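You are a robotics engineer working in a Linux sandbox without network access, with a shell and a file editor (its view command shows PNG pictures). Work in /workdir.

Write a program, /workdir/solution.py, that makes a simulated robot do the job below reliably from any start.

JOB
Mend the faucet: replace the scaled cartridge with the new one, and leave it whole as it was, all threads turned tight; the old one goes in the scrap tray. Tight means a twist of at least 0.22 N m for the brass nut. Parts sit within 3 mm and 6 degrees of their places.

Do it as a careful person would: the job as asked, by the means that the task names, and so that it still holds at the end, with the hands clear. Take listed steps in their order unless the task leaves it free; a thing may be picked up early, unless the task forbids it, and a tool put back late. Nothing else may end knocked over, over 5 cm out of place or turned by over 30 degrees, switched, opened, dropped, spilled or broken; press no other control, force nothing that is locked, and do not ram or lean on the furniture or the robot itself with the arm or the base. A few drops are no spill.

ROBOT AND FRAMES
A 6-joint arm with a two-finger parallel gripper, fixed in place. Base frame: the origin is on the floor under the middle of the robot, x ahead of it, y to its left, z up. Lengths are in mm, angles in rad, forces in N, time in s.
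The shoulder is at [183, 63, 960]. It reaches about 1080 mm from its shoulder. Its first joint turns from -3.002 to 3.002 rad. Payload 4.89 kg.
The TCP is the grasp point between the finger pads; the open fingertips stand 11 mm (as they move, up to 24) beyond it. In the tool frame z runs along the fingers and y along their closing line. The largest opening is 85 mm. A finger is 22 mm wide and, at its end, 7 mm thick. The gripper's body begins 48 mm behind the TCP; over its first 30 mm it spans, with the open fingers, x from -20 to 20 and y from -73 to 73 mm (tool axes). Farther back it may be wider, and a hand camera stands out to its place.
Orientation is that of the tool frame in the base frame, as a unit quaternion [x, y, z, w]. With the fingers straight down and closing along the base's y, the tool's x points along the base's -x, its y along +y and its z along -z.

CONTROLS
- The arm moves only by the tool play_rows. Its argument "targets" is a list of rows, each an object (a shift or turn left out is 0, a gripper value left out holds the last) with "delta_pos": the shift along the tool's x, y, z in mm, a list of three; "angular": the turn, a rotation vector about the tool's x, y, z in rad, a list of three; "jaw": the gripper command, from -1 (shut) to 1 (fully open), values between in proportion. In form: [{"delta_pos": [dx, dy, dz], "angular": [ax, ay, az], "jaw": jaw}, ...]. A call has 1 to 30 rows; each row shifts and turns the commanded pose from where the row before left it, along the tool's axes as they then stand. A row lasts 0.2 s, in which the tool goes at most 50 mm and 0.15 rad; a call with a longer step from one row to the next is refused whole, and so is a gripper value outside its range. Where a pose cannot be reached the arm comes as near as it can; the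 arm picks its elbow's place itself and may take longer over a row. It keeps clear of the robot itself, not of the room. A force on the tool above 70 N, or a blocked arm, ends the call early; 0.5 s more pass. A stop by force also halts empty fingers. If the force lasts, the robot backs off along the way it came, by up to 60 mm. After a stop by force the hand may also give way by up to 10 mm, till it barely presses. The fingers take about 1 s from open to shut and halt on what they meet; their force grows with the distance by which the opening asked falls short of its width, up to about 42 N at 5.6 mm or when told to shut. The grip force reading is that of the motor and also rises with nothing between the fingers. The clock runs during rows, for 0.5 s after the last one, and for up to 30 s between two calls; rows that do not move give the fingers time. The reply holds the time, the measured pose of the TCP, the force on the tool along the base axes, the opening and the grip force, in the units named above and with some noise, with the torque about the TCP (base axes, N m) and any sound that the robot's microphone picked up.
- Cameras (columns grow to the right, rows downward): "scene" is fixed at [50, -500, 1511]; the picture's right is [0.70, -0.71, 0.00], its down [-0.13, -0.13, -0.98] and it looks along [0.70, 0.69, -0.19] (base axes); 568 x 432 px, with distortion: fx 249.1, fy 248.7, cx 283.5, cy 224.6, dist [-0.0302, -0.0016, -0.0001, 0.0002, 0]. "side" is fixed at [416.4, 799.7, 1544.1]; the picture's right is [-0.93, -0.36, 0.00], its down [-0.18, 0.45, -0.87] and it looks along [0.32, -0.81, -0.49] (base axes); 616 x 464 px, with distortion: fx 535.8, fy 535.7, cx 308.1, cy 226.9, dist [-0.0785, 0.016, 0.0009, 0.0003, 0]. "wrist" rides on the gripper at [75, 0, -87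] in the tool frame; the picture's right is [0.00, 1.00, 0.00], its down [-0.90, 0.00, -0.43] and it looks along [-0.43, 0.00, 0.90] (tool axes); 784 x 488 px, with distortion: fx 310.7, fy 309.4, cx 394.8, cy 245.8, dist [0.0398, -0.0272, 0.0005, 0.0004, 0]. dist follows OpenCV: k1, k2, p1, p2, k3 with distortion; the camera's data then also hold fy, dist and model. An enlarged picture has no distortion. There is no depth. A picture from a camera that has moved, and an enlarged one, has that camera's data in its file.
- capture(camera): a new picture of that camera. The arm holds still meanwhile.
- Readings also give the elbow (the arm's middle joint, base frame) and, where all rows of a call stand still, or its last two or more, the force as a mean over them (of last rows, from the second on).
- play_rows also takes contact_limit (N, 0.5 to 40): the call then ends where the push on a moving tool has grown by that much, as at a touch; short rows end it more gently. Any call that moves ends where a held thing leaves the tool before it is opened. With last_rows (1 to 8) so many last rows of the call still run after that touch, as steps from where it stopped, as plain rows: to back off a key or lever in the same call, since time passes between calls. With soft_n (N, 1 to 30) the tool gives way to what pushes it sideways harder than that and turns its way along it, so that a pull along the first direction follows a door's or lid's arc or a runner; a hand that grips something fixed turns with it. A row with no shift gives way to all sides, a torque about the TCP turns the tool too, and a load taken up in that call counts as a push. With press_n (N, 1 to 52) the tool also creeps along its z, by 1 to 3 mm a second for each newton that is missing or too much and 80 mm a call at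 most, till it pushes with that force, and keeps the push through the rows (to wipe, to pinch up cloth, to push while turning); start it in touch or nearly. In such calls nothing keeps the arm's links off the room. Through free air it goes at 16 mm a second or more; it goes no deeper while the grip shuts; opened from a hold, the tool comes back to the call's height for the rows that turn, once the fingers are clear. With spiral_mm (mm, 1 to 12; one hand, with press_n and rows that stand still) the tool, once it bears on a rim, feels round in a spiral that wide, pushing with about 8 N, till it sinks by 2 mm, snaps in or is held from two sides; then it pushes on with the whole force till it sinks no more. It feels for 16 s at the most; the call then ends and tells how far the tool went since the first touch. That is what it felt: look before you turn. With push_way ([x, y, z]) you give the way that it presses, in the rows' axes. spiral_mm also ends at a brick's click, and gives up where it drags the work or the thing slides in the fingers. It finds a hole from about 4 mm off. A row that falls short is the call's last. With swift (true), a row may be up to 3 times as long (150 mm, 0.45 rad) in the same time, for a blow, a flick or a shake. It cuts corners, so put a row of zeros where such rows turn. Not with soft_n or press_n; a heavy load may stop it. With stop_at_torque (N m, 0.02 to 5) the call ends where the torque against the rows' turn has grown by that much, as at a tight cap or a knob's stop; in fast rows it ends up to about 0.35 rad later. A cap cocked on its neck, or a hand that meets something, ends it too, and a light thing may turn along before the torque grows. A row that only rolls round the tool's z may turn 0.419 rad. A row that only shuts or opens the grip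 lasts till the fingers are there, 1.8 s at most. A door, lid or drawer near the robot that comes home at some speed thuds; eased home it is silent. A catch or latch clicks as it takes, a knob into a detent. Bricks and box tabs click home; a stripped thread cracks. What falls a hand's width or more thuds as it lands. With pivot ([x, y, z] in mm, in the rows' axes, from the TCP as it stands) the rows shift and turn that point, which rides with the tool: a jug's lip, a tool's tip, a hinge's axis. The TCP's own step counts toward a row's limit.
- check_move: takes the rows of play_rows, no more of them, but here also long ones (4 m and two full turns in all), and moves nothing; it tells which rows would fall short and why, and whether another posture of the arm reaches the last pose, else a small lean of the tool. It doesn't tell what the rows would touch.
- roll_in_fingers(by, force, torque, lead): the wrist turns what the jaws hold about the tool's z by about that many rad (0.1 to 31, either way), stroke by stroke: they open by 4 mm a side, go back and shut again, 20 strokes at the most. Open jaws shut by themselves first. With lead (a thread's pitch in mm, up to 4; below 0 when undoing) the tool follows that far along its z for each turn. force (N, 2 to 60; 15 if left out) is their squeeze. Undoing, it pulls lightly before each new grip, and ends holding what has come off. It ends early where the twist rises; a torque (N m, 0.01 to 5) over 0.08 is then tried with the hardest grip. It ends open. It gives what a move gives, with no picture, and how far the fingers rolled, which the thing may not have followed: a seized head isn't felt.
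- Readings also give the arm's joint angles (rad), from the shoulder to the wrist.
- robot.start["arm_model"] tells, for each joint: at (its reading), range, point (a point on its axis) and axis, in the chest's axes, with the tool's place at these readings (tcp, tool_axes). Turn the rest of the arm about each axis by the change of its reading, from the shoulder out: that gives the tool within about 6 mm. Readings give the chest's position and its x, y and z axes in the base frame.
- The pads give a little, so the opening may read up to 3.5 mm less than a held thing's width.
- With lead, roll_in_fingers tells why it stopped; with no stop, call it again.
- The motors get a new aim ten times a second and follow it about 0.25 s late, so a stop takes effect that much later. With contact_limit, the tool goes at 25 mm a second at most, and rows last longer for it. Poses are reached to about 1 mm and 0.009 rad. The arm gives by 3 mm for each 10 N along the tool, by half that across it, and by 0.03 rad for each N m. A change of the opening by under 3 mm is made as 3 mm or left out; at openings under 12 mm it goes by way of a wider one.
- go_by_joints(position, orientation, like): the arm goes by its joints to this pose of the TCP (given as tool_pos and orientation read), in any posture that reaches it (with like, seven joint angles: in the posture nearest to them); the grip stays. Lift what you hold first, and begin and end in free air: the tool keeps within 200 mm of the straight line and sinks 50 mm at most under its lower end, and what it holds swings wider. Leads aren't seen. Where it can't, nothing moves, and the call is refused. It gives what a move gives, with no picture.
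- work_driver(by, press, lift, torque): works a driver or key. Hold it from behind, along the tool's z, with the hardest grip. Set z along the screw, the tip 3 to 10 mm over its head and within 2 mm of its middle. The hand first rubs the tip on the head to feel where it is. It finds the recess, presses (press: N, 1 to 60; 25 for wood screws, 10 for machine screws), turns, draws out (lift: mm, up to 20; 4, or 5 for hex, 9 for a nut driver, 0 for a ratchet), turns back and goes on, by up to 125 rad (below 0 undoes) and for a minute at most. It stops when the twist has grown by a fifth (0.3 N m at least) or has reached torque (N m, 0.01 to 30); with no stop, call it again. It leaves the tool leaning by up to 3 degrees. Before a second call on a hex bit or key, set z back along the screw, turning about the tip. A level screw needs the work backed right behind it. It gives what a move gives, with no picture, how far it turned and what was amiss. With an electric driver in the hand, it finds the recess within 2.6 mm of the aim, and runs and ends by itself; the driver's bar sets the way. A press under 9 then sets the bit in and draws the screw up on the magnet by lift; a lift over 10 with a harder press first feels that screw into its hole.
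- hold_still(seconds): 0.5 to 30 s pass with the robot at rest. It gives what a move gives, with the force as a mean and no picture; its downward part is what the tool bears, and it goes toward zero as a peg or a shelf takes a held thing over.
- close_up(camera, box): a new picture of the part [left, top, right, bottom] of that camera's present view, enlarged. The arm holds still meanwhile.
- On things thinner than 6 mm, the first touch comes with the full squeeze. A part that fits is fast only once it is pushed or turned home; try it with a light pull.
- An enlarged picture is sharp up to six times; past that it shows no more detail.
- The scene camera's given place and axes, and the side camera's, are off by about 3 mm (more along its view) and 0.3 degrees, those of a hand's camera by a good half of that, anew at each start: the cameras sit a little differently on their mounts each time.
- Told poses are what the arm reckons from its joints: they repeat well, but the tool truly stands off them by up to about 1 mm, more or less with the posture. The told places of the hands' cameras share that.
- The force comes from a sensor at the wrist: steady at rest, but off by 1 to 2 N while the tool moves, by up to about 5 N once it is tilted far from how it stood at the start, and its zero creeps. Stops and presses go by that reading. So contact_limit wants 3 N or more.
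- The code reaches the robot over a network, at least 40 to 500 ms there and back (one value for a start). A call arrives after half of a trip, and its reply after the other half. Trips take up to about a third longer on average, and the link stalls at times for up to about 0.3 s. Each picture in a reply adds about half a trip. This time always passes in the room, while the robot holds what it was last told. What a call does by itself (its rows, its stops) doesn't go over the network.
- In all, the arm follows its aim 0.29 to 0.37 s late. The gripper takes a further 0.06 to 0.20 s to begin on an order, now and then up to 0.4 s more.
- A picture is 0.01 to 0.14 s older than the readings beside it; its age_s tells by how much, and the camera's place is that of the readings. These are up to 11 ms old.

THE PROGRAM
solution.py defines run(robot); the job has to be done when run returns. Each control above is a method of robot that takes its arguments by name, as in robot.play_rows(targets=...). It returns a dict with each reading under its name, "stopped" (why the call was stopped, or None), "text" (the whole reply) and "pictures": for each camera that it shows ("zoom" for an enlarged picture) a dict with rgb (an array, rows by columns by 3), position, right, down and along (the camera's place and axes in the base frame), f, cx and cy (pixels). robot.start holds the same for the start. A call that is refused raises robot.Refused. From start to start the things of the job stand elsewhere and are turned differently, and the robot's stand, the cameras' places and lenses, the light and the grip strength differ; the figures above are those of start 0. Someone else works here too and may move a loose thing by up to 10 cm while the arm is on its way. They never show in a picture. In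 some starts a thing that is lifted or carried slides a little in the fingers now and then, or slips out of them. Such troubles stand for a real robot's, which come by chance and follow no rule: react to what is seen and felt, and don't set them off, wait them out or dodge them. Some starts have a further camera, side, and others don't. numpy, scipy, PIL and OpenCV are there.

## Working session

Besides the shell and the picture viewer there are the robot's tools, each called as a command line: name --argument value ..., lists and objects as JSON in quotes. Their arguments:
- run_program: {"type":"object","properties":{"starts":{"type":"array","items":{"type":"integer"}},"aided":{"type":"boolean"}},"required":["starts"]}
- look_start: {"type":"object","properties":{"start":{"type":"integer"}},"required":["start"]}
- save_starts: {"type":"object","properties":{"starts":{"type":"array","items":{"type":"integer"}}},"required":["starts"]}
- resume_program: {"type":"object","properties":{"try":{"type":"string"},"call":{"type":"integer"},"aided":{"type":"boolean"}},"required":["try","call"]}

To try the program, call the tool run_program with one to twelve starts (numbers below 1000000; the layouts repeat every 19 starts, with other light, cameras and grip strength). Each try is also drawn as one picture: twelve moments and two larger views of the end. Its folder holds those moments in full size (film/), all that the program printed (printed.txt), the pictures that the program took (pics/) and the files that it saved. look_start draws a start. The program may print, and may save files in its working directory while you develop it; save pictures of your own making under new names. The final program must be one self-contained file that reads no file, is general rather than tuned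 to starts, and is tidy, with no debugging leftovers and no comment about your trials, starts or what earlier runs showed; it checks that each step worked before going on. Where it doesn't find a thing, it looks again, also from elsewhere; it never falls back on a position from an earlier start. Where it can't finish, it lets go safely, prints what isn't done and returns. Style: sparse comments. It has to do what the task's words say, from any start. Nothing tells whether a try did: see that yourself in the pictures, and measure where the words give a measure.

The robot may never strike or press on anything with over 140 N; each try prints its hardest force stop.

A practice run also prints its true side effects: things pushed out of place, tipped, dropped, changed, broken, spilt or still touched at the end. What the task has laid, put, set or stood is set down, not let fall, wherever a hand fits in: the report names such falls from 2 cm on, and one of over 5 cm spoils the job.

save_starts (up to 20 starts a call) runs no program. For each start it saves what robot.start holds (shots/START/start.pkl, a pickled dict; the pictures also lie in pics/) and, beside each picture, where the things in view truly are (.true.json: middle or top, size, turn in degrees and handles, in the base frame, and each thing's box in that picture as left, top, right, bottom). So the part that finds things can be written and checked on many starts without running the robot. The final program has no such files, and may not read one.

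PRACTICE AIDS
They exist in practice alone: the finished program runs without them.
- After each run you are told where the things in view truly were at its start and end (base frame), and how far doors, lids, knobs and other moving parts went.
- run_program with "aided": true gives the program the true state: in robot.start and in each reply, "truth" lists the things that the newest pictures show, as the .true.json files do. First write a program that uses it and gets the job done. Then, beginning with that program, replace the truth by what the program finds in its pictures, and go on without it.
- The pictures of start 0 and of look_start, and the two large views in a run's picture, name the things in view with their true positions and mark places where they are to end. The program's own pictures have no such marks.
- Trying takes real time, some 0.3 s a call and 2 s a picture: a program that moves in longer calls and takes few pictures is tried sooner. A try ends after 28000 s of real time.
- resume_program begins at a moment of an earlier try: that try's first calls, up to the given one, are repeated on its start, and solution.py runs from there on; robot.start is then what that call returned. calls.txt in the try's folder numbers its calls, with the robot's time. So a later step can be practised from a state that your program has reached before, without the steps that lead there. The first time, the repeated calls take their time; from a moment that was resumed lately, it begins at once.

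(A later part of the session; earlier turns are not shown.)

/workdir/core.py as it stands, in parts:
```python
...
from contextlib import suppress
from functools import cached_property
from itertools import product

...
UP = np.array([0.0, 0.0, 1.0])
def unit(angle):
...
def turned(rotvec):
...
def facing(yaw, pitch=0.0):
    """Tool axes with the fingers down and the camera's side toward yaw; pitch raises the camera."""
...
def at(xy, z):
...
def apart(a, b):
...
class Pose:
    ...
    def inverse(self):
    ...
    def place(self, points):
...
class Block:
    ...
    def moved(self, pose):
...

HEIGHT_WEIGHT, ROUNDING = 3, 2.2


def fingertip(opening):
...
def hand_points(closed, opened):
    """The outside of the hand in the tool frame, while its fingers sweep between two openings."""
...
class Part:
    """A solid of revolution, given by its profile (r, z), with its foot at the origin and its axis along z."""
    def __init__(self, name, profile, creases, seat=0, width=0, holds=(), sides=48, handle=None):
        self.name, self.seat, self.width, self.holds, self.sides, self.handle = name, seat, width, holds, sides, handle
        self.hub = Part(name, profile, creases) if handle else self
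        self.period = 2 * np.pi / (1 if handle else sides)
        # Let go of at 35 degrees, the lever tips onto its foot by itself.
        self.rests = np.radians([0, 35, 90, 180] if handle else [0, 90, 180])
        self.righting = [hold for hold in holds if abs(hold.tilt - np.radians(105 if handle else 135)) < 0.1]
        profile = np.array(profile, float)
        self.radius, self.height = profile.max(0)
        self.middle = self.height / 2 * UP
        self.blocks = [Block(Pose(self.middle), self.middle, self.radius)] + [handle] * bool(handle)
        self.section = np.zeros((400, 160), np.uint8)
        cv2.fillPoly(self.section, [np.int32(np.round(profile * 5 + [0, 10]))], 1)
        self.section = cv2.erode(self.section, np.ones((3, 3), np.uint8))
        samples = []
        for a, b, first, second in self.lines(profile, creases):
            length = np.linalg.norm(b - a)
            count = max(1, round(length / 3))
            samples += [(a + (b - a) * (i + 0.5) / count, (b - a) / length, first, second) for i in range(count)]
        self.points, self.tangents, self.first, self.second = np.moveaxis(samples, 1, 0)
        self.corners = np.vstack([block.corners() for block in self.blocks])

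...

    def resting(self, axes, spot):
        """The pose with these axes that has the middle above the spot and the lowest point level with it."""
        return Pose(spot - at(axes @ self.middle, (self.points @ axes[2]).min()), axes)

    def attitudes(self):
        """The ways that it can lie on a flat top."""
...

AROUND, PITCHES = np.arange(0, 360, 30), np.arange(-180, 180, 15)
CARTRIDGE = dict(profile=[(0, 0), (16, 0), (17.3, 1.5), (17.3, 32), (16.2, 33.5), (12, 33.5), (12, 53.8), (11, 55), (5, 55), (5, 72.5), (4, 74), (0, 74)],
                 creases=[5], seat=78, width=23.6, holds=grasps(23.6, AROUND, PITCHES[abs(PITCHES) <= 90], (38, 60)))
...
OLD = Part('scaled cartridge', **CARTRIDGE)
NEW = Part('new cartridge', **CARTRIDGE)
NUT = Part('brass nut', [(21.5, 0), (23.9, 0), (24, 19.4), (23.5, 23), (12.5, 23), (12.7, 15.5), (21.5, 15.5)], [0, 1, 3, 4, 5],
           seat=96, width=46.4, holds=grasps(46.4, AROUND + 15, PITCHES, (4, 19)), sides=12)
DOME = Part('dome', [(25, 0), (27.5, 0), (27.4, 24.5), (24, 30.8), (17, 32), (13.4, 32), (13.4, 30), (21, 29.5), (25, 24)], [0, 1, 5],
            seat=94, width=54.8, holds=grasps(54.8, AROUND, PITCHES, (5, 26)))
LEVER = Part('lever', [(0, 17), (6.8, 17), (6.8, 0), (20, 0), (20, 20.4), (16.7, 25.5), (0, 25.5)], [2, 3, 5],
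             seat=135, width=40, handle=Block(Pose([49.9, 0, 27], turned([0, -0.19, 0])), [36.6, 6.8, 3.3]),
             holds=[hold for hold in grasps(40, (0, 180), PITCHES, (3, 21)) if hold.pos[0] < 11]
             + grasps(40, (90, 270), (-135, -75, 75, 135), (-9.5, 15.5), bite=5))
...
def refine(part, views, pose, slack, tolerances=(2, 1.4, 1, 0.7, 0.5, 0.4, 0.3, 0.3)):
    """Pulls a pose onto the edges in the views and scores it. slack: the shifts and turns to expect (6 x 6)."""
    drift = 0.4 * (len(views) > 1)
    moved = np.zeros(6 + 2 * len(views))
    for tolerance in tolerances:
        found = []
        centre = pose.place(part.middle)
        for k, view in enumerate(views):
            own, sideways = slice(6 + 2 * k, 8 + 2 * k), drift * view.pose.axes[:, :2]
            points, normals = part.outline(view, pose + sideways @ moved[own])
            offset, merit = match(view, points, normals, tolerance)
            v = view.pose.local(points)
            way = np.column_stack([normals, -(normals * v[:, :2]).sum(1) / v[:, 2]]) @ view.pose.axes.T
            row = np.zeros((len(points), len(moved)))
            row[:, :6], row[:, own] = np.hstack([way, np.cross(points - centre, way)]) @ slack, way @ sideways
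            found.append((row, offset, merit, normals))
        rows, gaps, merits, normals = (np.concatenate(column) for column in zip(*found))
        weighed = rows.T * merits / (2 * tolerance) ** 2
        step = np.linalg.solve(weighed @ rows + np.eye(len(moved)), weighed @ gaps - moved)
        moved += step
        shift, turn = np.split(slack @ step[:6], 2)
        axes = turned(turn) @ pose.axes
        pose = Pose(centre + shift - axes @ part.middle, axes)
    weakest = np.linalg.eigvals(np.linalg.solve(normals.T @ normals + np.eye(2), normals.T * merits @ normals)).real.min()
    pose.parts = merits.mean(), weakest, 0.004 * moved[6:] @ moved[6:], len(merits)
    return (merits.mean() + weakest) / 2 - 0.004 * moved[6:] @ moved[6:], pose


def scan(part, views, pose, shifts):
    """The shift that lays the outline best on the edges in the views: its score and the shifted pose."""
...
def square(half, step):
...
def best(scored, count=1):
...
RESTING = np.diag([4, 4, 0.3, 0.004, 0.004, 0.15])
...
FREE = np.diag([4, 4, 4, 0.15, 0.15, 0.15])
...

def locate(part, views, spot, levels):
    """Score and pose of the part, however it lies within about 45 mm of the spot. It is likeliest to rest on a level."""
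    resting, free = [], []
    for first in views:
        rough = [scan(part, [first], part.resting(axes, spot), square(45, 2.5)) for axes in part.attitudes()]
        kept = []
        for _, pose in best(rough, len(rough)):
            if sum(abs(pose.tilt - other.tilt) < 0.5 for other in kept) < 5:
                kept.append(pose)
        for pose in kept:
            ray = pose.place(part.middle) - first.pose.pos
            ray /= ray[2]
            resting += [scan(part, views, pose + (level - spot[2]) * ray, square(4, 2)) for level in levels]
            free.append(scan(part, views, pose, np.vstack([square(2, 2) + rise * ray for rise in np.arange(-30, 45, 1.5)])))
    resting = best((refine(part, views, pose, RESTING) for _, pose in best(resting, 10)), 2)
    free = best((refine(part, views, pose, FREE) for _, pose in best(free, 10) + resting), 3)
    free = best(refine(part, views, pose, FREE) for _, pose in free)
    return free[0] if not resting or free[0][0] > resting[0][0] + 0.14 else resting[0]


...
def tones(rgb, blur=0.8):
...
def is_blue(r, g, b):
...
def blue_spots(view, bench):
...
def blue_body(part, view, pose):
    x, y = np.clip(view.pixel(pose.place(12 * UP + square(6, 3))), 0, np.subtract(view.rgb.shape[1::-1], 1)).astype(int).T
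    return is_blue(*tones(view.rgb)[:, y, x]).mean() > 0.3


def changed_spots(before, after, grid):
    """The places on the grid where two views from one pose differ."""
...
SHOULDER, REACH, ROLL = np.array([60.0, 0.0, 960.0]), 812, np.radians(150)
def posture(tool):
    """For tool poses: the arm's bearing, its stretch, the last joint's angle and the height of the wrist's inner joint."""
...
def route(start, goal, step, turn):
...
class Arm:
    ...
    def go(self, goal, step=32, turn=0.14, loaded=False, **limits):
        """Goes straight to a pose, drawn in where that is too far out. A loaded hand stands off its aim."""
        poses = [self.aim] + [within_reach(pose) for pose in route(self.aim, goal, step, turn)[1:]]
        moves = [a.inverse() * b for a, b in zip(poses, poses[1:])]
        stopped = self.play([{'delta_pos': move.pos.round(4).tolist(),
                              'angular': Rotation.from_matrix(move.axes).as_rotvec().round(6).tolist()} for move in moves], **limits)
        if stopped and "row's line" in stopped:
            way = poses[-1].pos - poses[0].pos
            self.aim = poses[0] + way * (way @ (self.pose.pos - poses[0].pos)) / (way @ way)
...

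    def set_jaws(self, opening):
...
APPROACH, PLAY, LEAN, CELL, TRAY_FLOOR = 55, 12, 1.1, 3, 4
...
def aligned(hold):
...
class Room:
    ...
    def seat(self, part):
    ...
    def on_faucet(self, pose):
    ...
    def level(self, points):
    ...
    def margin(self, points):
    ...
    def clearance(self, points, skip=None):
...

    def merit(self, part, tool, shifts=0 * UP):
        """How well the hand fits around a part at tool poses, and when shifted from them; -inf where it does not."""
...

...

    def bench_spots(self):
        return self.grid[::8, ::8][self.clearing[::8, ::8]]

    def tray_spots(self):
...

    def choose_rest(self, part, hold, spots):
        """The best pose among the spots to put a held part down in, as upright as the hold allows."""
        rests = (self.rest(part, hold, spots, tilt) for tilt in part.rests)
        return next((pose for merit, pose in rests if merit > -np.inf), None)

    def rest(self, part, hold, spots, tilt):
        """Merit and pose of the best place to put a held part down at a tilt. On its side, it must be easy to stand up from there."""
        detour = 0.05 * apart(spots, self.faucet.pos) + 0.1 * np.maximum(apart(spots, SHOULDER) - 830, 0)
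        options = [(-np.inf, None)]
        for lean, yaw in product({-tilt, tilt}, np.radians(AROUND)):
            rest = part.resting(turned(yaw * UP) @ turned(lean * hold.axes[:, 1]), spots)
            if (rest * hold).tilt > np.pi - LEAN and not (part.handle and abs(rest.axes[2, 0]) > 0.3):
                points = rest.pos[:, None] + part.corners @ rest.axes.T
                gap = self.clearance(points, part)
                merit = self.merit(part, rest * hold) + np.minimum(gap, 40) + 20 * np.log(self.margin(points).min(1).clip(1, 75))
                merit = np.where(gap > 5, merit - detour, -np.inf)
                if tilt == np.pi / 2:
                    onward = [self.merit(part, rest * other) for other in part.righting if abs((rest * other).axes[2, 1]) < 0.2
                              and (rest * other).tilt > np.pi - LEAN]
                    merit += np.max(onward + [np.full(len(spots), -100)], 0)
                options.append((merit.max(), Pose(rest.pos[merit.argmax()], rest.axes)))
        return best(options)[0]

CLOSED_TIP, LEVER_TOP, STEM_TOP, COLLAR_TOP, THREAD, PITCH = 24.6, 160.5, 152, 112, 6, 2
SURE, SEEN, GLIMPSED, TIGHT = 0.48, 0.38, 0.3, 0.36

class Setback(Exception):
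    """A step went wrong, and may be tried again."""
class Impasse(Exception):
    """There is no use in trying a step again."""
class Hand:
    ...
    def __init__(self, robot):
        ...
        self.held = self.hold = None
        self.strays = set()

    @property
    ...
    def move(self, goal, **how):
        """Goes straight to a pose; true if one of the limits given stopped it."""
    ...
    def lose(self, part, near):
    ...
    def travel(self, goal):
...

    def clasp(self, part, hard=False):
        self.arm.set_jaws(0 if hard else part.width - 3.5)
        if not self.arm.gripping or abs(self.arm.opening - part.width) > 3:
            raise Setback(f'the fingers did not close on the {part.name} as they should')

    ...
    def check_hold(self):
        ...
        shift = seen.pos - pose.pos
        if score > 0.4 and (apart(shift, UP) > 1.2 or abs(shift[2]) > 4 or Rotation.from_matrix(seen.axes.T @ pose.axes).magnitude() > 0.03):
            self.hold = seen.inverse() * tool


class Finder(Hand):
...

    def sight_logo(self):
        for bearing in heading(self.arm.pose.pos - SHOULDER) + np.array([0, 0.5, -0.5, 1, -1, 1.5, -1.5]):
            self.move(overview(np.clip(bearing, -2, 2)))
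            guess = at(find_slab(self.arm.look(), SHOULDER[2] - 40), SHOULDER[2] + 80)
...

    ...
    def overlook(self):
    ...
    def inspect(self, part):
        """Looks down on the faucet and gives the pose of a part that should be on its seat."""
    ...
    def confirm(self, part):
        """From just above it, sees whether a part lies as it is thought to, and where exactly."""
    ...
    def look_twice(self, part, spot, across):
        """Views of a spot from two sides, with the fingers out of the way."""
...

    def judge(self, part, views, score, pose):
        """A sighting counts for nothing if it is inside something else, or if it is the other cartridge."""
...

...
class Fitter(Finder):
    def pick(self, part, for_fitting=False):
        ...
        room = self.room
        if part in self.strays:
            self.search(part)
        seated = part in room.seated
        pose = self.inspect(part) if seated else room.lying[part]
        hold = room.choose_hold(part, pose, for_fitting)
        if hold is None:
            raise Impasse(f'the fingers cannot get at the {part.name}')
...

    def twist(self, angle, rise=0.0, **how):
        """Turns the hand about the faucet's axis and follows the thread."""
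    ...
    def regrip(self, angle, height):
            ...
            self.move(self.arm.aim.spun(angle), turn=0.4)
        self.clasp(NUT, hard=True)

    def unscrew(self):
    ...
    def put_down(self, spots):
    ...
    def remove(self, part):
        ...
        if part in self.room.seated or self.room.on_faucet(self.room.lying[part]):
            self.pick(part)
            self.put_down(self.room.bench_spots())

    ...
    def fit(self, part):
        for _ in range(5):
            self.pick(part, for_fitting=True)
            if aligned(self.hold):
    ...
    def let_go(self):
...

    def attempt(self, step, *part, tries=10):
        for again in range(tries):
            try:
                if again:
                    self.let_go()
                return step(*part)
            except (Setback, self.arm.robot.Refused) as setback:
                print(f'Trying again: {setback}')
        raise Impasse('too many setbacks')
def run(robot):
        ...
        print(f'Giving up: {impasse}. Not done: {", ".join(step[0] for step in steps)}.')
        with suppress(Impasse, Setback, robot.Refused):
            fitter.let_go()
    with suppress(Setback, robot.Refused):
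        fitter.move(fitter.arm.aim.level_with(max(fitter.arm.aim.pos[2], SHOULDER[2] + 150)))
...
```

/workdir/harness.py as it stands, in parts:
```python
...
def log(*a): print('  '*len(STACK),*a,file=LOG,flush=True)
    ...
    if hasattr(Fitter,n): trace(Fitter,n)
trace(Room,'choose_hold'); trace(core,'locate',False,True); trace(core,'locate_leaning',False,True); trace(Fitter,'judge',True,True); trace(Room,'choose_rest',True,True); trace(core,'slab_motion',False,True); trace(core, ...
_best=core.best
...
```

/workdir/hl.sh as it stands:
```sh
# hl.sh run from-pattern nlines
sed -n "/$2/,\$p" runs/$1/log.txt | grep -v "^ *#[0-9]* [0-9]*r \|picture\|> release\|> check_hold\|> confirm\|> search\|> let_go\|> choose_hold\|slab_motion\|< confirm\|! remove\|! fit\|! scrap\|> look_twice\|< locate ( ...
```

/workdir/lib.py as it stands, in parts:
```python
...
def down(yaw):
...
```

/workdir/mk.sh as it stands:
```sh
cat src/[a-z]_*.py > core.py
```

```bash
cd /workdir; cp -r src my/src_025; python - <<'EOF'
import re
def sub(path, old, new, count=1):
    s=open(path).read()
    assert s.count(old)>=1, (path, old)
    assert count!=1 or s.count(old)==1, (path, old, s.count(old))
    open(path,'w').write(s.replace(old,new))
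A,B,C,D,E,F=[f'src/{n}.py' for n in 'a_geo b_vis c_det d_arm e_room f_job'.split()]

# geometry
sub(A,"from functools import cached_property\nfrom itertools import product","from functools import cached_property, partial\nfrom itertools import islice, product")
sub(A,"""        self.name, self.seat, self.width, self.holds, self.sides, self.handle = name, seat, width, holds, sides, handle
        self.hub = Part(name, profile, creases) if handle else self
        self.period = 2 * np.pi / (1 if handle else sides)
        # Let go of at 35 degrees, the lever tips onto its foot by itself.
        self.rests = np.radians([0, 35, 90, 180] if handle else [0, 90, 180])
        self.righting = [hold for hold in holds if abs(hold.tilt - np.radians(105 if handle else 135)) < 0.1]
        profile = np.array(profile, float)
        self.radius, self.height = profile.max(0)
        self.middle = self.height / 2 * UP
""","""        self.name, self.seat, self.width, self.sides, self.handle = name, seat, width, sides, handle
        self.hub = Part(name, profile, creases) if handle else self
        self.period = 2 * np.pi / (1 if handle else sides)
        profile = np.array(profile, float)
        self.radius, self.height = profile.max(0)
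        self.middle = self.height / 2 * UP
        endwise = [Pose(self.middle, np.column_stack([unit(angle - side * np.pi / 2), side * UP, -unit(angle)]))
                   for angle in np.radians((90, 270) if handle else AROUND + 15) for side in (-1, 1)]
        self.holds = [*holds, *(hold.back(fingertip(self.height) + self.radius - 25) for hold in endwise)]
        self.righting = [hold for hold in holds if abs(hold.tilt - np.radians(105 if handle else 135)) < 0.1]
""")
sub(A,"""    def resting(self, axes, spot):""","""    def span(self, hold):
        return self.height if abs(hold.axes[2, 1]) > 0.7 else self.width

    def rests(self, hold):
        \"\"\"Ranks of attitudes to put it down in, the most upright first. From 35 degrees the lever tips onto its foot by itself.\"\"\"
        tilts = np.radians([0, 35, 90, 180] if self.handle else [0, 90, 180])
        return [[turned(lean * hold.axes[:, 1]) for lean in {-tilt, tilt}] for tilt in tilts] + [[facing(0) @ hold.axes.T]]

    def resting(self, axes, spot):""")
sub(A,"AROUND, PITCHES = np.arange(0, 360, 30), np.arange(-180, 180, 15)\n","")
sub(A,"HEIGHT_WEIGHT, ROUNDING = 3, 2.2\n","HEIGHT_WEIGHT, ROUNDING = 3, 2.2\nAROUND, PITCHES = np.arange(0, 360, 30), np.arange(-180, 180, 15)\n")

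# vision
sub(B,"    pose.parts = merits.mean(), weakest, 0.004 * moved[6:] @ moved[6:], len(merits)\n","")
s=open(B).read()
s=s[:s.index("def locate(part")]+'''def polish(part, views, doubt, scored, count, slack=FREE):
    """Refines the likeliest of some scored poses, best first. doubt(pose) tells how much counts against a pose."""
    def weighed(scored):
        return [(score - doubt(pose), pose) for score, pose in scored]

    return best(weighed(refine(part, views, pose, slack) for _, pose in best(weighed(scored), count)), count)


def locate(part, views, doubt, spot, levels):
    """Score and pose of the part, however it lies within about 45 mm of the spot. It is likeliest to rest on a level."""
    resting, free = [], []
    for first in views:
        rough = [scan(part, [first], part.resting(axes, spot), square(45, 2.5)) for axes in part.attitudes()]
        kept = []
        for _, pose in best(rough, len(rough)):
            if sum(abs(pose.tilt - other.tilt) < 0.5 for other in kept) < 5:
                kept.append(pose)
        for pose in kept:
            ray = pose.place(part.middle) - first.pose.pos
            ray /= ray[2]
            resting += [scan(part, views, pose + (level - spot[2]) * ray, square(4, 2)) for level in levels]
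            free.append(scan(part, views, pose, np.vstack([square(2, 2) + rise * ray for rise in np.arange(-30, 45, 1.5)])))
    improve = partial(polish, part, views, doubt)
    resting = improve(resting, 10, RESTING)
    free = improve(improve(free, 10) + improve(resting, 2), 3)
    return free[0] if free[0][0] > resting[0][0] + 0.14 else resting[0]


def locate_leaning(part, views, doubt, spot):
    """Like locate, but slower and for any attitude: the part may lean on something or hang from it."""
    ways = [turned(yaw * UP) @ turned([0, tilt, 0]) for tilt in np.arange(0, 3.1, 0.22)
            for yaw in np.linspace(0, 2 * np.pi, 1 + int(28 * np.sin(tilt)), endpoint=False)]
    shifts = np.vstack([square(45, 3) + rise * UP for rise in np.arange(-12, 49, 3)])
    rough = [scan(part.hub, views, Pose(spot + 12 * UP - axes @ part.middle, axes), shifts) for axes in ways]
    hubs = polish(part.hub, views, doubt, rough, 30)[:8]
    spun = [scan(part, views, pose.spun(spin), square(2, 2)) for _, pose in hubs for spin in np.arange(0, part.period, 0.07)]
    return polish(part, views, doubt, polish(part, views, doubt, spun, 10), 3)[0]
'''
open(B,'w').write(s)
sub(C,"    return is_blue(*tones(view.rgb)[:, y, x]).mean() > 0.3","    return is_blue(*tones(view.rgb[None, y, x])).mean() > 0.3")

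# arm
sub(D,"""        moves = [a.inverse() * b""","""        poses[1:] = [pose for a, b in zip(poses, poses[1:]) for pose in route(a, b, 45, 1.05 * turn)[1:]]
        moves = [a.inverse() * b""")

# room
s=open(E).read()
i,j=s.index("    def merit("),s.index("    def bench_spots")
s=s[:i]+'''    def merit(self, part, pose, hold, shifts=0 * UP):
        """How well the hand fits around a part at poses, and when shifted from there; -inf where it does not."""
        tool, width = pose * hold, part.span(hold)
        if tool.tilt < np.pi - LEAN:
            return np.full(tool.pos.shape[:-1], -np.inf)
        _, stretch, roll, wrist = posture(tool + 30 * UP)
        hand = hand_points(width, width + PLAY) @ tool.axes.T
        points = tool.pos[..., None, :] + (hand[:, None] + shifts).reshape(-1, 3)
        gap, heights = self.clearance(points, part), points[..., 2] - self.bench
        fits = (gap > 2) & (heights.min(-1) > 1) & (260 < stretch) & (stretch < REACH) & (abs(roll) < ROLL)
        in_clutter = ((self.margin(points) == 0) & (heights < 45)).sum(-1).clip(0, 40)
        merit = np.minimum(gap, 30) - 30 * (np.pi - tool.tilt) ** 2 - 2 * abs(roll) - 0.3 * in_clutter
        return np.where(fits & (wrist > self.bench + 120), merit, -np.inf)

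    def access(self, part, pose, hold):
        back = -APPROACH * (pose * hold).axes[:, 2]
        return self.merit(part, pose, hold, np.array([0 * UP, back / 2, back, back + 40 * UP, back + 80 * UP]))

    def choose_hold(self, part, pose, spots):
        """The best hold on a part: one along its axis, or else one that lets it be put down most upright among the spots."""
        holds = [(self.access(part, pose, hold) + 100 * aligned(hold), hold) for hold in part.holds]
        holds = best([(merit, hold) for merit, hold in holds if merit > -np.inf], 40)
        if holds and aligned(holds[0][1]):
            return holds[0][1]
        for rank in zip(*(part.rests(hold) for _, hold in holds)):
            merit, hold = best((merit + self.rest(part, hold, spots, rests)[0], hold) for (merit, hold), rests in zip(holds, rank))[0]
            if merit > -np.inf:
                return hold
        return None

'''+s[j:]
s=s[:s.index("    def choose_rest")]+'''    def choose_rest(self, part, hold, spots):
        """The best pose among the spots to put a held part down in, as upright as the hold allows."""
        options = (self.rest(part, hold, spots, rests) for rests in part.rests(hold))
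        return next((pose for merit, pose in options if merit > -np.inf), None)

    def rest(self, part, hold, spots, attitudes):
        """Merit and pose of the best place to put a held part down. On its side, it must be easy to stand up from there."""
        detour = 0.05 * apart(spots, self.faucet.pos) + 0.1 * np.maximum(apart(spots, SHOULDER) - 830, 0)
        options = [(-np.inf, None)]
        for axes, yaw in product(attitudes, np.radians(AROUND)):
            rest = part.resting(turned(yaw * UP) @ axes, spots)
            if (rest * hold).tilt > np.pi - LEAN and not (part.handle and abs(rest.axes[2, 0]) > 0.3):
                points = rest.pos[:, None] + part.corners @ rest.axes.T
                gap = self.clearance(points, part)
                merit = self.merit(part, rest, hold) + np.minimum(gap, 40) + 20 * np.log(self.margin(points).min(1).clip(1, 75))
                merit = np.where(gap > 5, merit - detour, -np.inf)
                if abs(rest.axes[2, 2]) < 0.1:
                    onward = [self.merit(part, rest, other) for other in part.righting if abs((rest * other).axes[2, 1]) < 0.2]
                    merit += np.max(onward + [np.full(len(spots), -100)], 0)
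                options.append((merit.max(), Pose(rest.pos[merit.argmax()], rest.axes)))
        return best(options)[0]
'''
open(E,'w').write(s)

# job
sub(F,"SURE, SEEN, GLIMPSED, TIGHT = 0.48, 0.38, 0.3, 0.36","SURE, SEEN, GLIMPSED, TIGHT = 0.45, 0.34, 0.28, 0.36")
sub(F,"        self.strays = set()\n","        self.strays, self.misses = set(), []\n")
sub(F,'''    def clasp(self, part, hard=False):
        self.arm.set_jaws(0 if hard else part.width - 3.5)
        if not self.arm.gripping or abs(self.arm.opening - part.width) > 3:''','''    def clasp(self, part, width, hard=False):
        self.arm.set_jaws(0 if hard else width - 3.5)
        if not self.arm.gripping or abs(self.arm.opening - width) > 3:''')
sub(F,"if score > 0.4 and (apart","if score > SEEN and (apart")
sub(F,'''    def sight_logo(self):
''','''    def sight_logo(self):
        self.arm.set_jaws(85)
''')
s=open(F).read()
i,j=s.index("    def judge("),s.index("    def twist(")
s=s[:i]+'''    def doubt(self, part, views, pose):
        """A pose is ruled out inside something else or as the other cartridge, and doubtful where the fingers have missed."""
        room, middle = self.room, pose.place(part.middle)
        buried = middle[2] < room.bench or middle[2] < room.seat(part).pos[2] and room.clearance(middle[None], part) < -3
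        other = part in (OLD, NEW) and not room.on_faucet(pose) and any(blue_body(part, view, pose) for view in views) != (part is NEW)
        return 1 if buried or other else 0.06 * sum(np.linalg.norm(middle - miss) < 8 for miss in self.misses)

    def study(self, part, spot, across, thorough):
        """Score and pose of the best sighting at a spot. An unsure one is looked at again from elsewhere."""
        views = self.look_twice(part, spot, across)
        doubt = partial(self.doubt, part, views)
        score, pose = locate(part, views, doubt, spot, {spot[2], *self.room.level(spot + square(45, 15))})
        if score < SURE and (thorough or score > GLIMPSED or self.room.on_faucet(Pose(spot))):
            leaning = locate_leaning(part, views, doubt, spot)
            score, pose = leaning if leaning[0] > score + 0.05 else (score, pose)
        if GLIMPSED < score < SURE:
            views = self.look_twice(part, pose.place(part.middle) - 15 * UP, across - 0.7)
            return polish(part, views, partial(self.doubt, part, views), [(score, pose)], 1)[0]
        return score, pose

    def likely_spots(self, part):
        room, last = self.room, self.room.lying[part].pos
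        if apart(last, room.faucet.pos) < 60:
            yield room.seat(part).pos
        yield at(last, room.level(last))
        grid = room.grid * [1, 1, 0] + (room.level(room.grid)[..., None] + 12) * UP
        views = self.overlook()
        spots = [spot for pair in zip(self.references, views) for spot in changed_spots(*pair, grid)]
        spots += [spot for view in views for spot in blue_spots(view, room.bench) if part is NEW]
        yield from (at(spot, room.level(spot)) for spot in sorted(spots, key=partial(apart, last)))

    def search(self, part):
        """Looks at the likely spots, then again and more closely from other sides, then at the bench all around."""
        room, last = self.room, self.room.lying[part].pos
        around = [at(spot, room.level(spot)) for spot in sorted(last + square(160, 80), key=partial(apart, last))]
        rounds = (self.likely_spots(part), 1.57, False), (islice(self.likely_spots(part), 12), 0.4, True), (around, 1.2, False)
        for spots, across, thorough in rounds:
            seen, sightings = [], [(SEEN, None)]
            for spot in spots:
                if apart(spot, SHOULDER) < 1050 and all(np.linalg.norm(spot - other) > 25 for other in seen):
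                    seen.append(spot)
                    sightings.append(self.study(part, spot, across, thorough))
                    if sightings[-1][0] > SURE:
                        break
            _, pose = best(sightings)[0]
            if pose:
                room.lying[part] = pose
                self.strays.discard(part)
                return
        raise Impasse(f'the {part.name} was not found')


class Fitter(Finder):
    def pick(self, part, spots):
        """Takes a part from its seat or from wherever it lies, so that it could be put down at one of the spots."""
        room = self.room
        if part in self.strays:
            self.search(part)
        seated = part in room.seated
        pose = self.inspect(part) if seated else room.lying[part]
        self.misses += [] if seated else [pose.place(part.middle)]
        hold = room.choose_hold(part, pose, spots)
        if hold is None:
            self.lose(part, pose)
            raise Setback(f'the fingers cannot get at the {part.name}')
        self.arm.set_jaws(part.span(hold) + PLAY)
        self.travel((pose * hold).back(APPROACH))
        if not seated:
            if not self.confirm(part):
                raise Setback(f'the {part.name} is no longer where it was')
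            pose = room.lying[part]
            self.move((pose * hold).back(APPROACH - 10))
        self.lose(part, pose)
        if self.move(pose * hold, step=5, contact_limit=7):
            raise Setback(f'the fingers met something on their way to the {part.name}')
        self.clasp(part, part.span(hold), hard=room.on_faucet(pose) and part is not DOME)
        self.misses = []
        if room.on_faucet(pose):
            self.work_loose(part, threaded=part is NUT and aligned(hold) and pose.pos[2] < room.seat(NUT).pos[2] + 2 * THREAD)
            self.clasp(part, part.span(hold))
        del room.lying[part]
        self.strays.discard(part)
        self.held, self.hold = part, hold
        if not room.on_faucet(pose):
            self.move(self.arm.aim.back(APPROACH), step=5, contact_limit=15)

    def work_loose(self, part, threaded):
        start = self.arm.aim
        if threaded:
            self.unscrew()
        elif self.move(start + 42 * UP, step=2, contact_limit=40) or self.arm.reading['wrist_force'][2] < -15:
            if self.arm.gripping:
                self.move(start, step=2, contact_limit=10)
            raise Setback(f'the {part.name} did not come away in the fingers')

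'''+s[j:]
open(F,'w').write(s)
sub(F,"        self.clasp(NUT, hard=True)","        self.clasp(NUT, NUT.width, hard=True)")
sub(F,'''        if part in self.strays:
            self.search(part)
        if part in self.room.seated or self.room.on_faucet(self.room.lying[part]):
            self.pick(part)
            self.put_down(self.room.bench_spots())
''','''        self.pick(part, self.room.bench_spots())
        self.put_down(self.room.bench_spots())
''')
sub(F,'''        self.pick(part)
        self.put_down(self.room.tray_spots())''','''        self.pick(part, self.room.tray_spots())
        self.put_down(self.room.tray_spots())''')
sub(F,"self.pick(part, for_fitting=True)","self.pick(part, self.room.bench_spots())")
sub(F,'''    def attempt(self, step, *part, tries=10):
        for again in range(tries):
            try:
                if again:
                    self.let_go()
                return step(*part)
            except (Setback, self.arm.robot.Refused) as setback:
''','''    def attempt(self, step, *part):
        for again in range(10):
            try:
                if again:
                    self.let_go()
                return step(*part)
            except (Setback, self.arm.robot.Refused, ValueError, IndexError, cv2.error) as setback:
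''')
sub(F,'''        with suppress(Impasse, Setback, robot.Refused):
            fitter.let_go()
''','''        with suppress(Impasse):
            fitter.attempt(fitter.let_go)
''')
EOF
sed -i "s/trace(Fitter,'judge',True,True)/trace(Fitter,'study',True,True)/" harness.py; sh mk.sh; python -c "
from core import *
for p in (LEVER,NUT,DOME,OLD):
    h=p.holds[-1]; print(p.name,len(p.holds),np.linalg.det(h.axes),h.pos,p.span(h),p.span(p.holds[0]))
print(issubclass(np.linalg.LinAlgError,ValueError))"
```

```text
lever 50 1.0 [-3.49881591e-15 -1.90466667e+01  1.27500000e+01] 25.5 40
brass nut 312 0.9999999999999999 [22.35152362 -5.9890727  11.5       ] 23.0 46.4
dome 312 0.9999999999999999 [24.97240236 -6.69133505 16.        ] 32.0 54.8
scaled cartridge 180 0.9999999999999999 [ 7.0126215  -1.87902627 37.        ] 74.0 23.6
True
```

```bash
cd /workdir; python - <<'EOF'
p='src/f_job.py'; s=open(p).read()
s=s.replace("""        self.misses = []
        if room.on_faucet(pose):""","""        if room.on_faucet(pose):""")
s=s.replace("""        self.held, self.hold = part, hold
        if not room""","""        self.held, self.hold, self.misses = part, hold, []
        if not room""")
open(p,'w').write(s)
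EOF
sh mk.sh; cat solution.py; free -m; du -sh runs; df -h /workdir | tail -1
```

```text
import sys; sys.path.insert(0,'/workdir')
from exp_fault import run
               total        used        free      shared  buff/cache   available
Mem:            3984         315        3568          13         325        3669
Swap:              0           0           0
3.3G	runs
/dev/vda        252G  4.8G   77G   6% /
```

run_program --starts '[13,15,16,18,9,2]' --aided true

```text
start 13: the program ran to its end; ended at 956 s after 486 calls; force stops 0; side effects: none; picture: runs/026_start13/film.png
truly, at the start (base frame, mm): new cartridge middle [619.0, 458.0, 917.0], turned -67.0 degrees; faucet dome middle [626.0, 598.0, 990.0], turned -45.0 degrees; faucet lever middle [602.0, 621.0, 1034.0], turned -45.0 degrees; scaled cartridge middle [626.0, 598.0, 995.0], turned -45.0 degrees; scrap tray top [392.0, 810.0, 884.0], turned 45.0 degrees
truly, at the end (base frame, mm): new cartridge middle [626.0, 598.0, 995.0], turned -91.0 degrees; faucet dome middle [626.0, 597.0, 990.0], turned -47.0 degrees; faucet lever middle [602.0, 621.0, 1034.0], turned -46.0 degrees; scaled cartridge middle [378.0, 796.0, 921.0], turned -31.0 degrees; scrap tray top [392.0, 810.0, 884.0], turned 45.0 degrees
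truly, parts that move: left batten screw slides from 0 (shut) to 22 (open) mm: 22 at the start, 22 to 22 on the way, 22 at the end; charged battery gauge button slides from 0 (shut) to 2 (open) mm: -0 at the start, -0 to -0 on the way, -0 at the end; glue gun trigger slides from 0 (shut) to 12 (open) mm: -0 at the start, -0 to -0 on the way, -0 at the end; impact driver chuck turns from 0 (shut) to 360 (open) degrees: 0 at the start, 0 to 0 on the way, 0 at the end; impact driver trigger slides from 0 (shut) to 7 (open) mm: -0 at the start, -0 to -0 on the way, -0 at the end; glue gun switch turns from -25 (shut) to 25 (open) degrees: -25 at the start, -25 to -25 on the way, -25 at the end; cordless drill chuck turns from 0 (shut) to 360 (open) degrees: 0 at the start, 0 to 0 on the way, 0 at the end; middle cleat screw slides from 0 (shut) to 22 (open) mm: 0 at the start, 0 to 0 on the way, 0 at the end
Trying again: the mark on the lever was lost from sight
Trying again: the lever slipped out of the fingers
Trying again: the lever slipped out of the fingers
Trying again: the lever slipped out of the fingers
Trying again: the lever slipped out of the fingers
Trying again: the lever slipped out of the fingers
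Trying again: the lever slipped out of the fingers
The faucet is mended.

start 15: the program ran to its end; ended at 1049 s after 418 calls; force stops 0; side effects: none; picture: runs/026_start15/film.png
truly, at the start (base frame, mm): new cartridge middle [709.0, 366.0, 917.0], turned 54.0 degrees; faucet dome middle [661.0, 492.0, 990.0], turned -45.0 degrees; faucet lever middle [637.0, 515.0, 1034.0], turned -45.0 degrees; scaled cartridge middle [661.0, 492.0, 995.0], turned -45.0 degrees; scrap tray top [428.0, 704.0, 884.0], turned 45.0 degrees
truly, at the end (base frame, mm): new cartridge middle [709.0, 366.0, 917.0], turned 54.0 degrees; faucet dome middle [661.0, 491.0, 990.0], turned -45.0 degrees; faucet lever middle [824.0, 283.0, 898.0], turned 30.0 degrees; scaled cartridge middle [661.0, 492.0, 995.0], turned -45.0 degrees; scrap tray top [428.0, 704.0, 884.0], turned 45.0 degrees
truly, parts that move: vice jaw slides from 0 (shut) to 80 (open) mm: -0 at the start, -0 to -0 on the way, -0 at the end; vice screw bar turns from 0 (shut) to 200 (open) degrees: -0 at the start, -0 to -0 on the way, -0 at the end; charged battery gauge button slides from 0 (shut) to 2 (open) mm: -0 at the start, -0 to -0 on the way, -0 at the end; left cleat screw slides from 0 (shut) to 22 (open) mm: 0 at the start, 0 to 0 on the way, 0 at the end; left batten screw slides from 0 (shut) to 22 (open) mm: 22 at the start, 22 to 22 on the way, 22 at the end; middle cleat screw slides from 0 (shut) to 22 (open) mm: 0 at the start, 0 to 0 on the way, 0 at the end; glue gun trigger slides from 0 (shut) to 12 (open) mm: -0 at the start, -0 to -0 on the way, -0 at the end; right cleat screw slides from 0 (shut) to 22 (open) mm: 0 at the start, 0 to 0 on the way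, 0 at the end
Trying again: the dome did not come away in the fingers
Trying again: the dome did not come away in the fingers
Giving up: the dome was not found. Not done: take off the dome, take off the brass nut, put the scaled cartridge in the scrap tray, fit the new cartridge, fit the brass nut, fit the dome, fit the lever.

start 16: the program ran to its end; ended at 719 s after 348 calls; force stops 0; side effects: faucet cartridge is still touched; picture: runs/026_start16/film.png
truly, at the start (base frame, mm): new cartridge middle [727.0, 494.0, 917.0], turned 104.0 degrees; faucet dome middle [555.0, 598.0, 990.0], turned -45.0 degrees; faucet lever middle [531.0, 621.0, 1034.0], turned -45.0 degrees; scrap tray top [322.0, 810.0, 884.0], turned 45.0 degrees
truly, at the end (base frame, mm): new cartridge middle [581.0, 139.0, 1269.0], turned -69.0 degrees; faucet dome middle [772.0, 357.0, 896.0], turned -146.0 degrees; brass nut middle [820.0, 262.0, 892.0], turned 60.0 degrees; faucet lever middle [649.0, 401.0, 895.0], turned 118.0 degrees; scaled cartridge middle [308.0, 795.0, 921.0], turned -31.0 degrees; scrap tray top [322.0, 810.0, 884.0], turned 45.0 degrees
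truly, parts that move: left batten screw slides from 0 (shut) to 22 (open) mm: 22 at the start, 22 to 22 on the way, 22 at the end; charged battery gauge button slides from 0 (shut) to 2 (open) mm: -0 at the start, -0 to -0 on the way, -0 at the end; glue gun trigger slides from 0 (shut) to 12 (open) mm: -0 at the start, -0 to -0 on the way, -0 at the end; impact driver chuck turns from 0 (shut) to 360 (open) degrees: 0 at the start, 0 to 0 on the way, 0 at the end; charged battery release button slides from 0 (shut) to 3 (open) mm: -0 at the start, -0 to -0 on the way, -0 at the end; left cleat screw slides from 0 (shut) to 22 (open) mm: 0 at the start, 0 to 0 on the way, 0 at the end; middle cleat screw slides from 0 (shut) to 22 (open) mm: 0 at the start, 0 to 0 on the way, 0 at the end; right cleat screw slides from 0 (shut) to 22 (open) mm: 0 at the start, 0 to 0 on the way, 0 at the end
Trying again: the lever slipped out of the fingers
Trying again: the dome slipped out of the fingers
Trying again: the dome slipped out of the fingers
Trying again: the new cartridge slipped out of the fingers
Trying again: the new cartridge slipped out of the fingers
Trying again: row 1 steps farther than a row can; nothing moved
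Trying again: row 1 steps farther than a row can; nothing moved
Trying again: row 1 steps farther than a row can; nothing moved
Trying again: row 1 steps farther than a row can; nothing moved
Trying again: row 1 steps farther than a row can; nothing moved
Trying again: row 1 steps farther than a row can; nothing moved
Trying again: row 1 steps farther than a row can; nothing moved
Trying again: row 1 steps farther than a row can; nothing moved
Giving up: too many setbacks. Not done: fit the new cartridge, fit the brass nut, fit the dome, fit the lever.
Trying again: row 1 steps farther than a row can; nothing moved
Trying again: row 1 steps farther than a row can; nothing moved
Trying again: row 1 steps farther than a row can; nothing moved
Trying again: row 1 steps farther than a row can; nothing moved
Trying again: row 1 steps farther than a row can; nothing moved
Trying again: row 1 steps farther than a row can; nothing moved
Trying again: row 1 steps farther than a row can; nothing moved
Trying again: row 1 steps farther than a row can; nothing moved
Trying again: row 1 steps farther than a row can; nothing moved
Trying again: row 1 steps farther than a row can; nothing moved

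start 18: the program ran to its end; ended at 1196 s after 645 calls; force stops 0; side effects: none; picture: runs/026_start18/film.png
truly, at the start (base frame, mm): new cartridge middle [828.0, 390.0, 917.0], turned 6.0 degrees; faucet dome middle [661.0, 492.0, 990.0], turned -45.0 degrees; faucet lever middle [637.0, 515.0, 1034.0], turned -45.0 degrees; scaled cartridge middle [661.0, 492.0, 995.0], turned -45.0 degrees; scrap tray top [428.0, 704.0, 884.0], turned 45.0 degrees
truly, at the end (base frame, mm): new cartridge middle [661.0, 490.0, 995.0], turned 140.0 degrees; faucet dome middle [661.0, 492.0, 990.0], turned 23.0 degrees; faucet lever middle [637.0, 515.0, 1034.0], turned -46.0 degrees; scaled cartridge middle [435.0, 710.0, 921.0], turned -22.0 degrees; scrap tray top [428.0, 704.0, 884.0], turned 45.0 degrees
truly, parts that move: charged battery gauge button slides from 0 (shut) to 2 (open) mm: -0 at the start, -0 to -0 on the way, -0 at the end; left cleat screw slides from 0 (shut) to 22 (open) mm: 0 at the start, 0 to 0 on the way, 0 at the end; left batten screw slides from 0 (shut) to 22 (open) mm: 22 at the start, 22 to 22 on the way, 22 at the end; middle cleat screw slides from 0 (shut) to 22 (open) mm: 0 at the start, 0 to 0 on the way, 0 at the end; glue gun trigger slides from 0 (shut) to 12 (open) mm: -0 at the start, -0 to -0 on the way, -0 at the end; impact driver chuck turns from 0 (shut) to 360 (open) degrees: 0 at the start, 0 to 0 on the way, 0 at the end; glue gun switch turns from -25 (shut) to 25 (open) degrees: -25 at the start, -25 to -25 on the way, -25 at the end; glue gun battery gauge button slides from 0 (shut) to 2 (open) mm: -0 at the start, -0 to -0 on the way, -0 at the end
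Trying again: the lever slipped out of the fingers
Trying again: the dome slipped out of the fingers
Trying again: the scaled cartridge did not come away in the fingers
Trying again: the scaled cartridge slipped out of the fingers
Trying again: the brass nut slipped out of the fingers
Trying again: the dome slipped out of the fingers
The faucet is mended.

start 9: the program ran to its end; ended at 900 s after 513 calls; force stops 0; side effects: none; picture: runs/026_start9/film.png
truly, at the start (base frame, mm): new cartridge middle [795.0, 464.0, 917.0], turned -53.0 degrees; faucet dome middle [661.0, 562.0, 990.0], turned -45.0 degrees; faucet lever middle [637.0, 586.0, 1034.0], turned -45.0 degrees; scaled cartridge middle [661.0, 562.0, 995.0], turned -45.0 degrees; scrap tray top [428.0, 774.0, 884.0], turned 45.0 degrees
truly, at the end (base frame, mm): new cartridge middle [662.0, 562.0, 995.0], turned -136.0 degrees; faucet dome middle [662.0, 561.0, 990.0], turned -51.0 degrees; faucet lever middle [638.0, 586.0, 1034.0], turned -46.0 degrees; scaled cartridge middle [414.0, 759.0, 921.0], turned -30.0 degrees; scrap tray top [428.0, 774.0, 884.0], turned 45.0 degrees
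truly, parts that move: charged battery gauge button slides from 0 (shut) to 2 (open) mm: -0 at the start, -0 to -0 on the way, -0 at the end; left cleat screw slides from 0 (shut) to 22 (open) mm: 0 at the start, 0 to 0 on the way, 0 at the end; left batten screw slides from 0 (shut) to 22 (open) mm: 22 at the start, 22 to 22 on the way, 22 at the end; middle cleat screw slides from 0 (shut) to 22 (open) mm: 0 at the start, 0 to 0 on the way, 0 at the end; glue gun trigger slides from 0 (shut) to 12 (open) mm: -0 at the start, -0 to -0 on the way, -0 at the end; impact driver chuck turns from 0 (shut) to 360 (open) degrees: 0 at the start, 0 to 0 on the way, 0 at the end; right cleat screw slides from 0 (shut) to 22 (open) mm: 0 at the start, 0 to 0 on the way, 0 at the end; glue gun switch turns from -25 (shut) to 25 (open) degrees: -25 at the start, -25 to -25 on the way, -25 at the end
Trying again: the lever slipped out of the fingers
Trying again: the lever slipped out of the fingers
Trying again: the lever slipped out of the fingers
Trying again: the new cartridge slipped out of the fingers
Trying again: the brass nut slipped out of the fingers
Trying again: the brass nut slipped out of the fingers
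The faucet is mended.

start 2: the program ran to its end; ended at 1134 s after 604 calls; force stops 0; side effects: none; picture: runs/026_start2/film.png
truly, at the start (base frame, mm): new cartridge middle [756.0, 399.0, 917.0], turned -156.0 degrees; faucet dome middle [661.0, 492.0, 990.0], turned -45.0 degrees; faucet lever middle [637.0, 515.0, 1034.0], turned -45.0 degrees; scrap tray top [428.0, 704.0, 884.0], turned 45.0 degrees; vice screw bar middle [39.0, 675.0, 926.0], turned to -0.0 degrees (shut 0.0, open 200.0); vice jaw middle [91.0, 728.0, 950.0], slid to -0.0 (shut 0.0, open 80.0)
truly, at the end (base frame, mm): new cartridge middle [661.0, 491.0, 995.0], turned -22.0 degrees; faucet dome middle [660.0, 491.0, 990.0], turned -46.0 degrees; faucet lever middle [637.0, 515.0, 1034.0], turned -46.0 degrees; scaled cartridge middle [434.0, 712.0, 921.0], turned -8.0 degrees; scrap tray top [428.0, 704.0, 884.0], turned 45.0 degrees
truly, parts that move: vice screw bar turns from 0 (shut) to 200 (open) degrees: -0 at the start, -0 to -0 on the way, -0 at the end; vice jaw slides from 0 (shut) to 80 (open) mm: -0 at the start, -0 to -0 on the way, -0 at the end; left batten screw slides from 0 (shut) to 22 (open) mm: 22 at the start, 22 to 22 on the way, 22 at the end; charged battery gauge button slides from 0 (shut) to 2 (open) mm: -0 at the start, -0 to -0 on the way, -0 at the end; left cleat screw slides from 0 (shut) to 22 (open) mm: 0 at the start, 0 to 0 on the way, 0 at the end; glue gun trigger slides from 0 (shut) to 12 (open) mm: -0 at the start, -0 to -0 on the way, -0 at the end; impact driver chuck turns from 0 (shut) to 360 (open) degrees: 0 at the start, 0 to 0 on the way, 0 at the end; right batten screw slides from 0 (shut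) to 22 (open) mm: 22 at the start, 22 to 22 on the way, 22 at the end
Trying again: the lever slipped out of the fingers
Trying again: the lever slipped out of the fingers
Trying again: the brass nut slipped out of the fingers
Trying again: the scaled cartridge slipped out of the fingers
Trying again: the lever slipped out of the fingers
Trying again: the lever slipped out of the fingers
The faucet is mended.
```

```bash
cd /workdir; grep -n -B12 -m1 "row 1 steps" runs/026_start16/log.txt | sed 's/  */ /g' | cut -c1-170; echo; sh hl.sh 026_start15 "> remove dome" 30; echo; sed -n 1,22p runs/026_start13/log.txt | cut -c1-150
```

```text
603- #323 picture 68
604- fit (0.74, <[952.7 210.4 897.2] tilt 90 yaw 90.0>) expected 
605- < confirm True 0.2s
606- #324 1r t=693.0 p=[857.5, 210.1, 940.3] F=[-1.1, -2.1, -0.1] Tz=0.25 op=35.6 gf=0.1 j6=0.082 
607- #325 10r {'contact_limit': 7} t=696.0 p=[889.8, 210.0, 908.5] F=[-0.7, -2.7, 0.8] Tz=0.32 op=35.6 gf=0.0 j6=0.079 
608- #326 1r t=697.8 p=[889.7, 210.0, 908.4] F=[-0.7, -2.5, 0.8] Tz=0.28 op=23.6 gf=18.1 j6=0.079 ['mean force: [-0.74, -2.33, 0.81]']
609- #327 12r {'contact_limit': 15} t=701.1 p=[851.1, 210.4, 947.0] F=[-0.9, -2.7, -0.3] Tz=0.29 op=23.6 gf=17.7 j6=0.082 
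610- TRUE new cartridge [878.0, 211.0, 936.0] yaw -89.0 tilt 90 [915.0, 956.0]
611- > put_down [(270, 3)]
612- < choose_rest <[651.9 501. 880.2] tilt 0 yaw 60.0> 0.3s
613- #328 3r t=703.0 p=[850.5, 210.1, 1037.9] F=[-0.1, -2.3, 0.1] Tz=0.27 op=23.6 gf=17.7 j6=0.082 
614- TRUE new cartridge [878.0, 211.0, 1027.0] yaw -89.0 tilt 90 [1006.0, 1047.0]
615: ! put_down Refused('row 1 steps farther than a row can; nothing moved')

> remove dome
> inspect dome
TRUE brass nut [661.0, 492.0, 987.0] yaw -45.0 tilt 0 [976.0, 999.0]
fit (0.46, <[660.9 491.5 974.8] tilt 1 yaw 135.4>) 
< choose_hold <[ 0. 0. 25.1] tilt 180 yaw 60.0> 0.1s
> work_loose dome
INJECT work_loose:dome 12 21
TRUE faucet dome [661.0, 492.0, 990.0] yaw -43.0 tilt 0 [974.0, 1006.0]
! work_loose Setback('the dome did not come away in the fingers')
! pick Setback('the dome did not come away in the fingers')
> remove dome
< locate_leaning (0.42, <[661.2 491.5 974.5] tilt 1 yaw -154.2>) 20.0s
< study (0.41, <[660.2 491.1 975.2] tilt 0 yaw 0.6>) 21.9s
< study (0.11, <[701.1 484.6 952. ] tilt 180 yaw 1.0>) 1.3s
< changed_spots ([834.9 296.4 893.5], [747.9 641.4 893.5], [705.9 707.4 893.5], [795.9 272.4 893.5]) 0.1s
< changed_spots ([834.9 299.4 893.5], [792.9 281.4 893.5], [807.9 572.4 893.5], [879.9 302.4 893.5]) 0.1s
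< study (0.12, <[696.8 542.9 947.5] tilt 90 yaw 131.8>) 1.6s
< study (0.16, <[826.2 543.6 908.9] tilt 90 yaw -137.5>) 1.6s
< study (0.12, <[690.3 587.9 947.5] tilt 90 yaw -49.4>) 1.4s
< study (0.09, <[634.1 674.9 947.5] tilt 90 yaw -134.4>) 1.4s
< study (0.17, <[850.3 568.6 909. ] tilt 90 yaw -133.3>) 1.4s
< study (0.19, <[787.7 632.6 908.9] tilt 90 yaw -135.6>) 1.4s
< study (0.12, <[814.9 656. 909. ] tilt 90 yaw -118.1>) 1.4s
< study (0.13, <[754.6 666.1 909. ] tilt 90 yaw -133.6>) 1.3s
< study (0.12, <[842.5 617.8 909. ] tilt 90 yaw 58.7>) 1.3s
< study (0.15, <[786.9 632.5 909. ] tilt 90 yaw -136.5>) 1.3s
< study (0.16, <[812.6 269.5 909. ] tilt 90 yaw -150.5>) 1.4s
< study (0.19, <[667.6 752. 908.9] tilt 90 yaw 42.3>) 1.5s
< study (0.15, <[811.4 282.7 908.9] tilt 90 yaw -151.7>) 1.6s
< study (0.16, <[810.4 267.8 909. ] tilt 90 yaw -150.8>) 1.4s

 > survey
   #1 1r  t=1.0 p=[231.4, 311.5, 1285.1] F=[-0.1, -0.2, 0.1] Tz=0.0 op=85.1 gf=0.0 j6=0.681 ['mean force: [-0.19, -0.2, -0.04]']
        TRUE new cartridge [619.0, 458.0, 917.0] yaw -67.0 tilt 0 [880.0, 954.0]
        TRUE faucet dome [626.0, 598.0, 990.0] yaw -45.0 tilt 0 [974.0, 1006.0]
        TRUE faucet lever [602.0, 621.0, 1034.0] yaw -45.0 tilt 0 [1015.0, 1052.0]
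        TRUE scaled cartridge [626.0, 598.0, 995.0] yaw -45.0 tilt 0 [958.0, 1032.0]
   #2 8r  t=3.4 p=[310.6, 455.7, 1289.4] F=[0.1, -0.8, 0.4] Tz=0.01 op=85.1 gf=0.1 j6=-0.293 
   #3 picture 0
   #4 4r  t=5.3 p=[396.1, 396.4, 1289.5] F=[0.0, -1.0, 0.4] Tz=0.03 op=85.1 gf=0.0 j6=-0.291 
   #5 picture 1
   > measure_faucet (view, [[312.8 289. ]
 [312.9 281.4]]) [ 624.3  596.6 1040. ] -3.91
     #6 8r  t=7.9 p=[482.3, 606.9, 1210.1] F=[-0.3, -0.2, 0.3] Tz=0.01 op=85.1 gf=0.0 j6=-0.002 
     #7 picture 2
   ! measure_faucet Setback('the mark on the lever was lost from sight')
 ! survey Setback('the mark on the lever was lost from sight')
 > let_go
   > release
     #8 1r  t=9.2 p=[482.7, 606.6, 1210.2] F=[-0.3, -0.9, -0.5] Tz=0.0 op=85.1 gf=0.1 j6=-0.002 ['mean force: [-0.25, -0.65, -0.34]']
     #9 4r  t=10.8 p=[467.8, 584.2, 1265.7] F=[-0.3, -0.6, 0.7] Tz=0.0 op=85.1 gf=0.0 j6=-0.01 
 > survey
   #10 1r  t=11.8 p=[468.1, 584.2, 1265.4] F=[0.1, -0.4, 0.4] Tz=0.01 op=85.1 gf=0.0 j6=-0.01 ['mean force: [0.04, -0.35, 0.45]']
```

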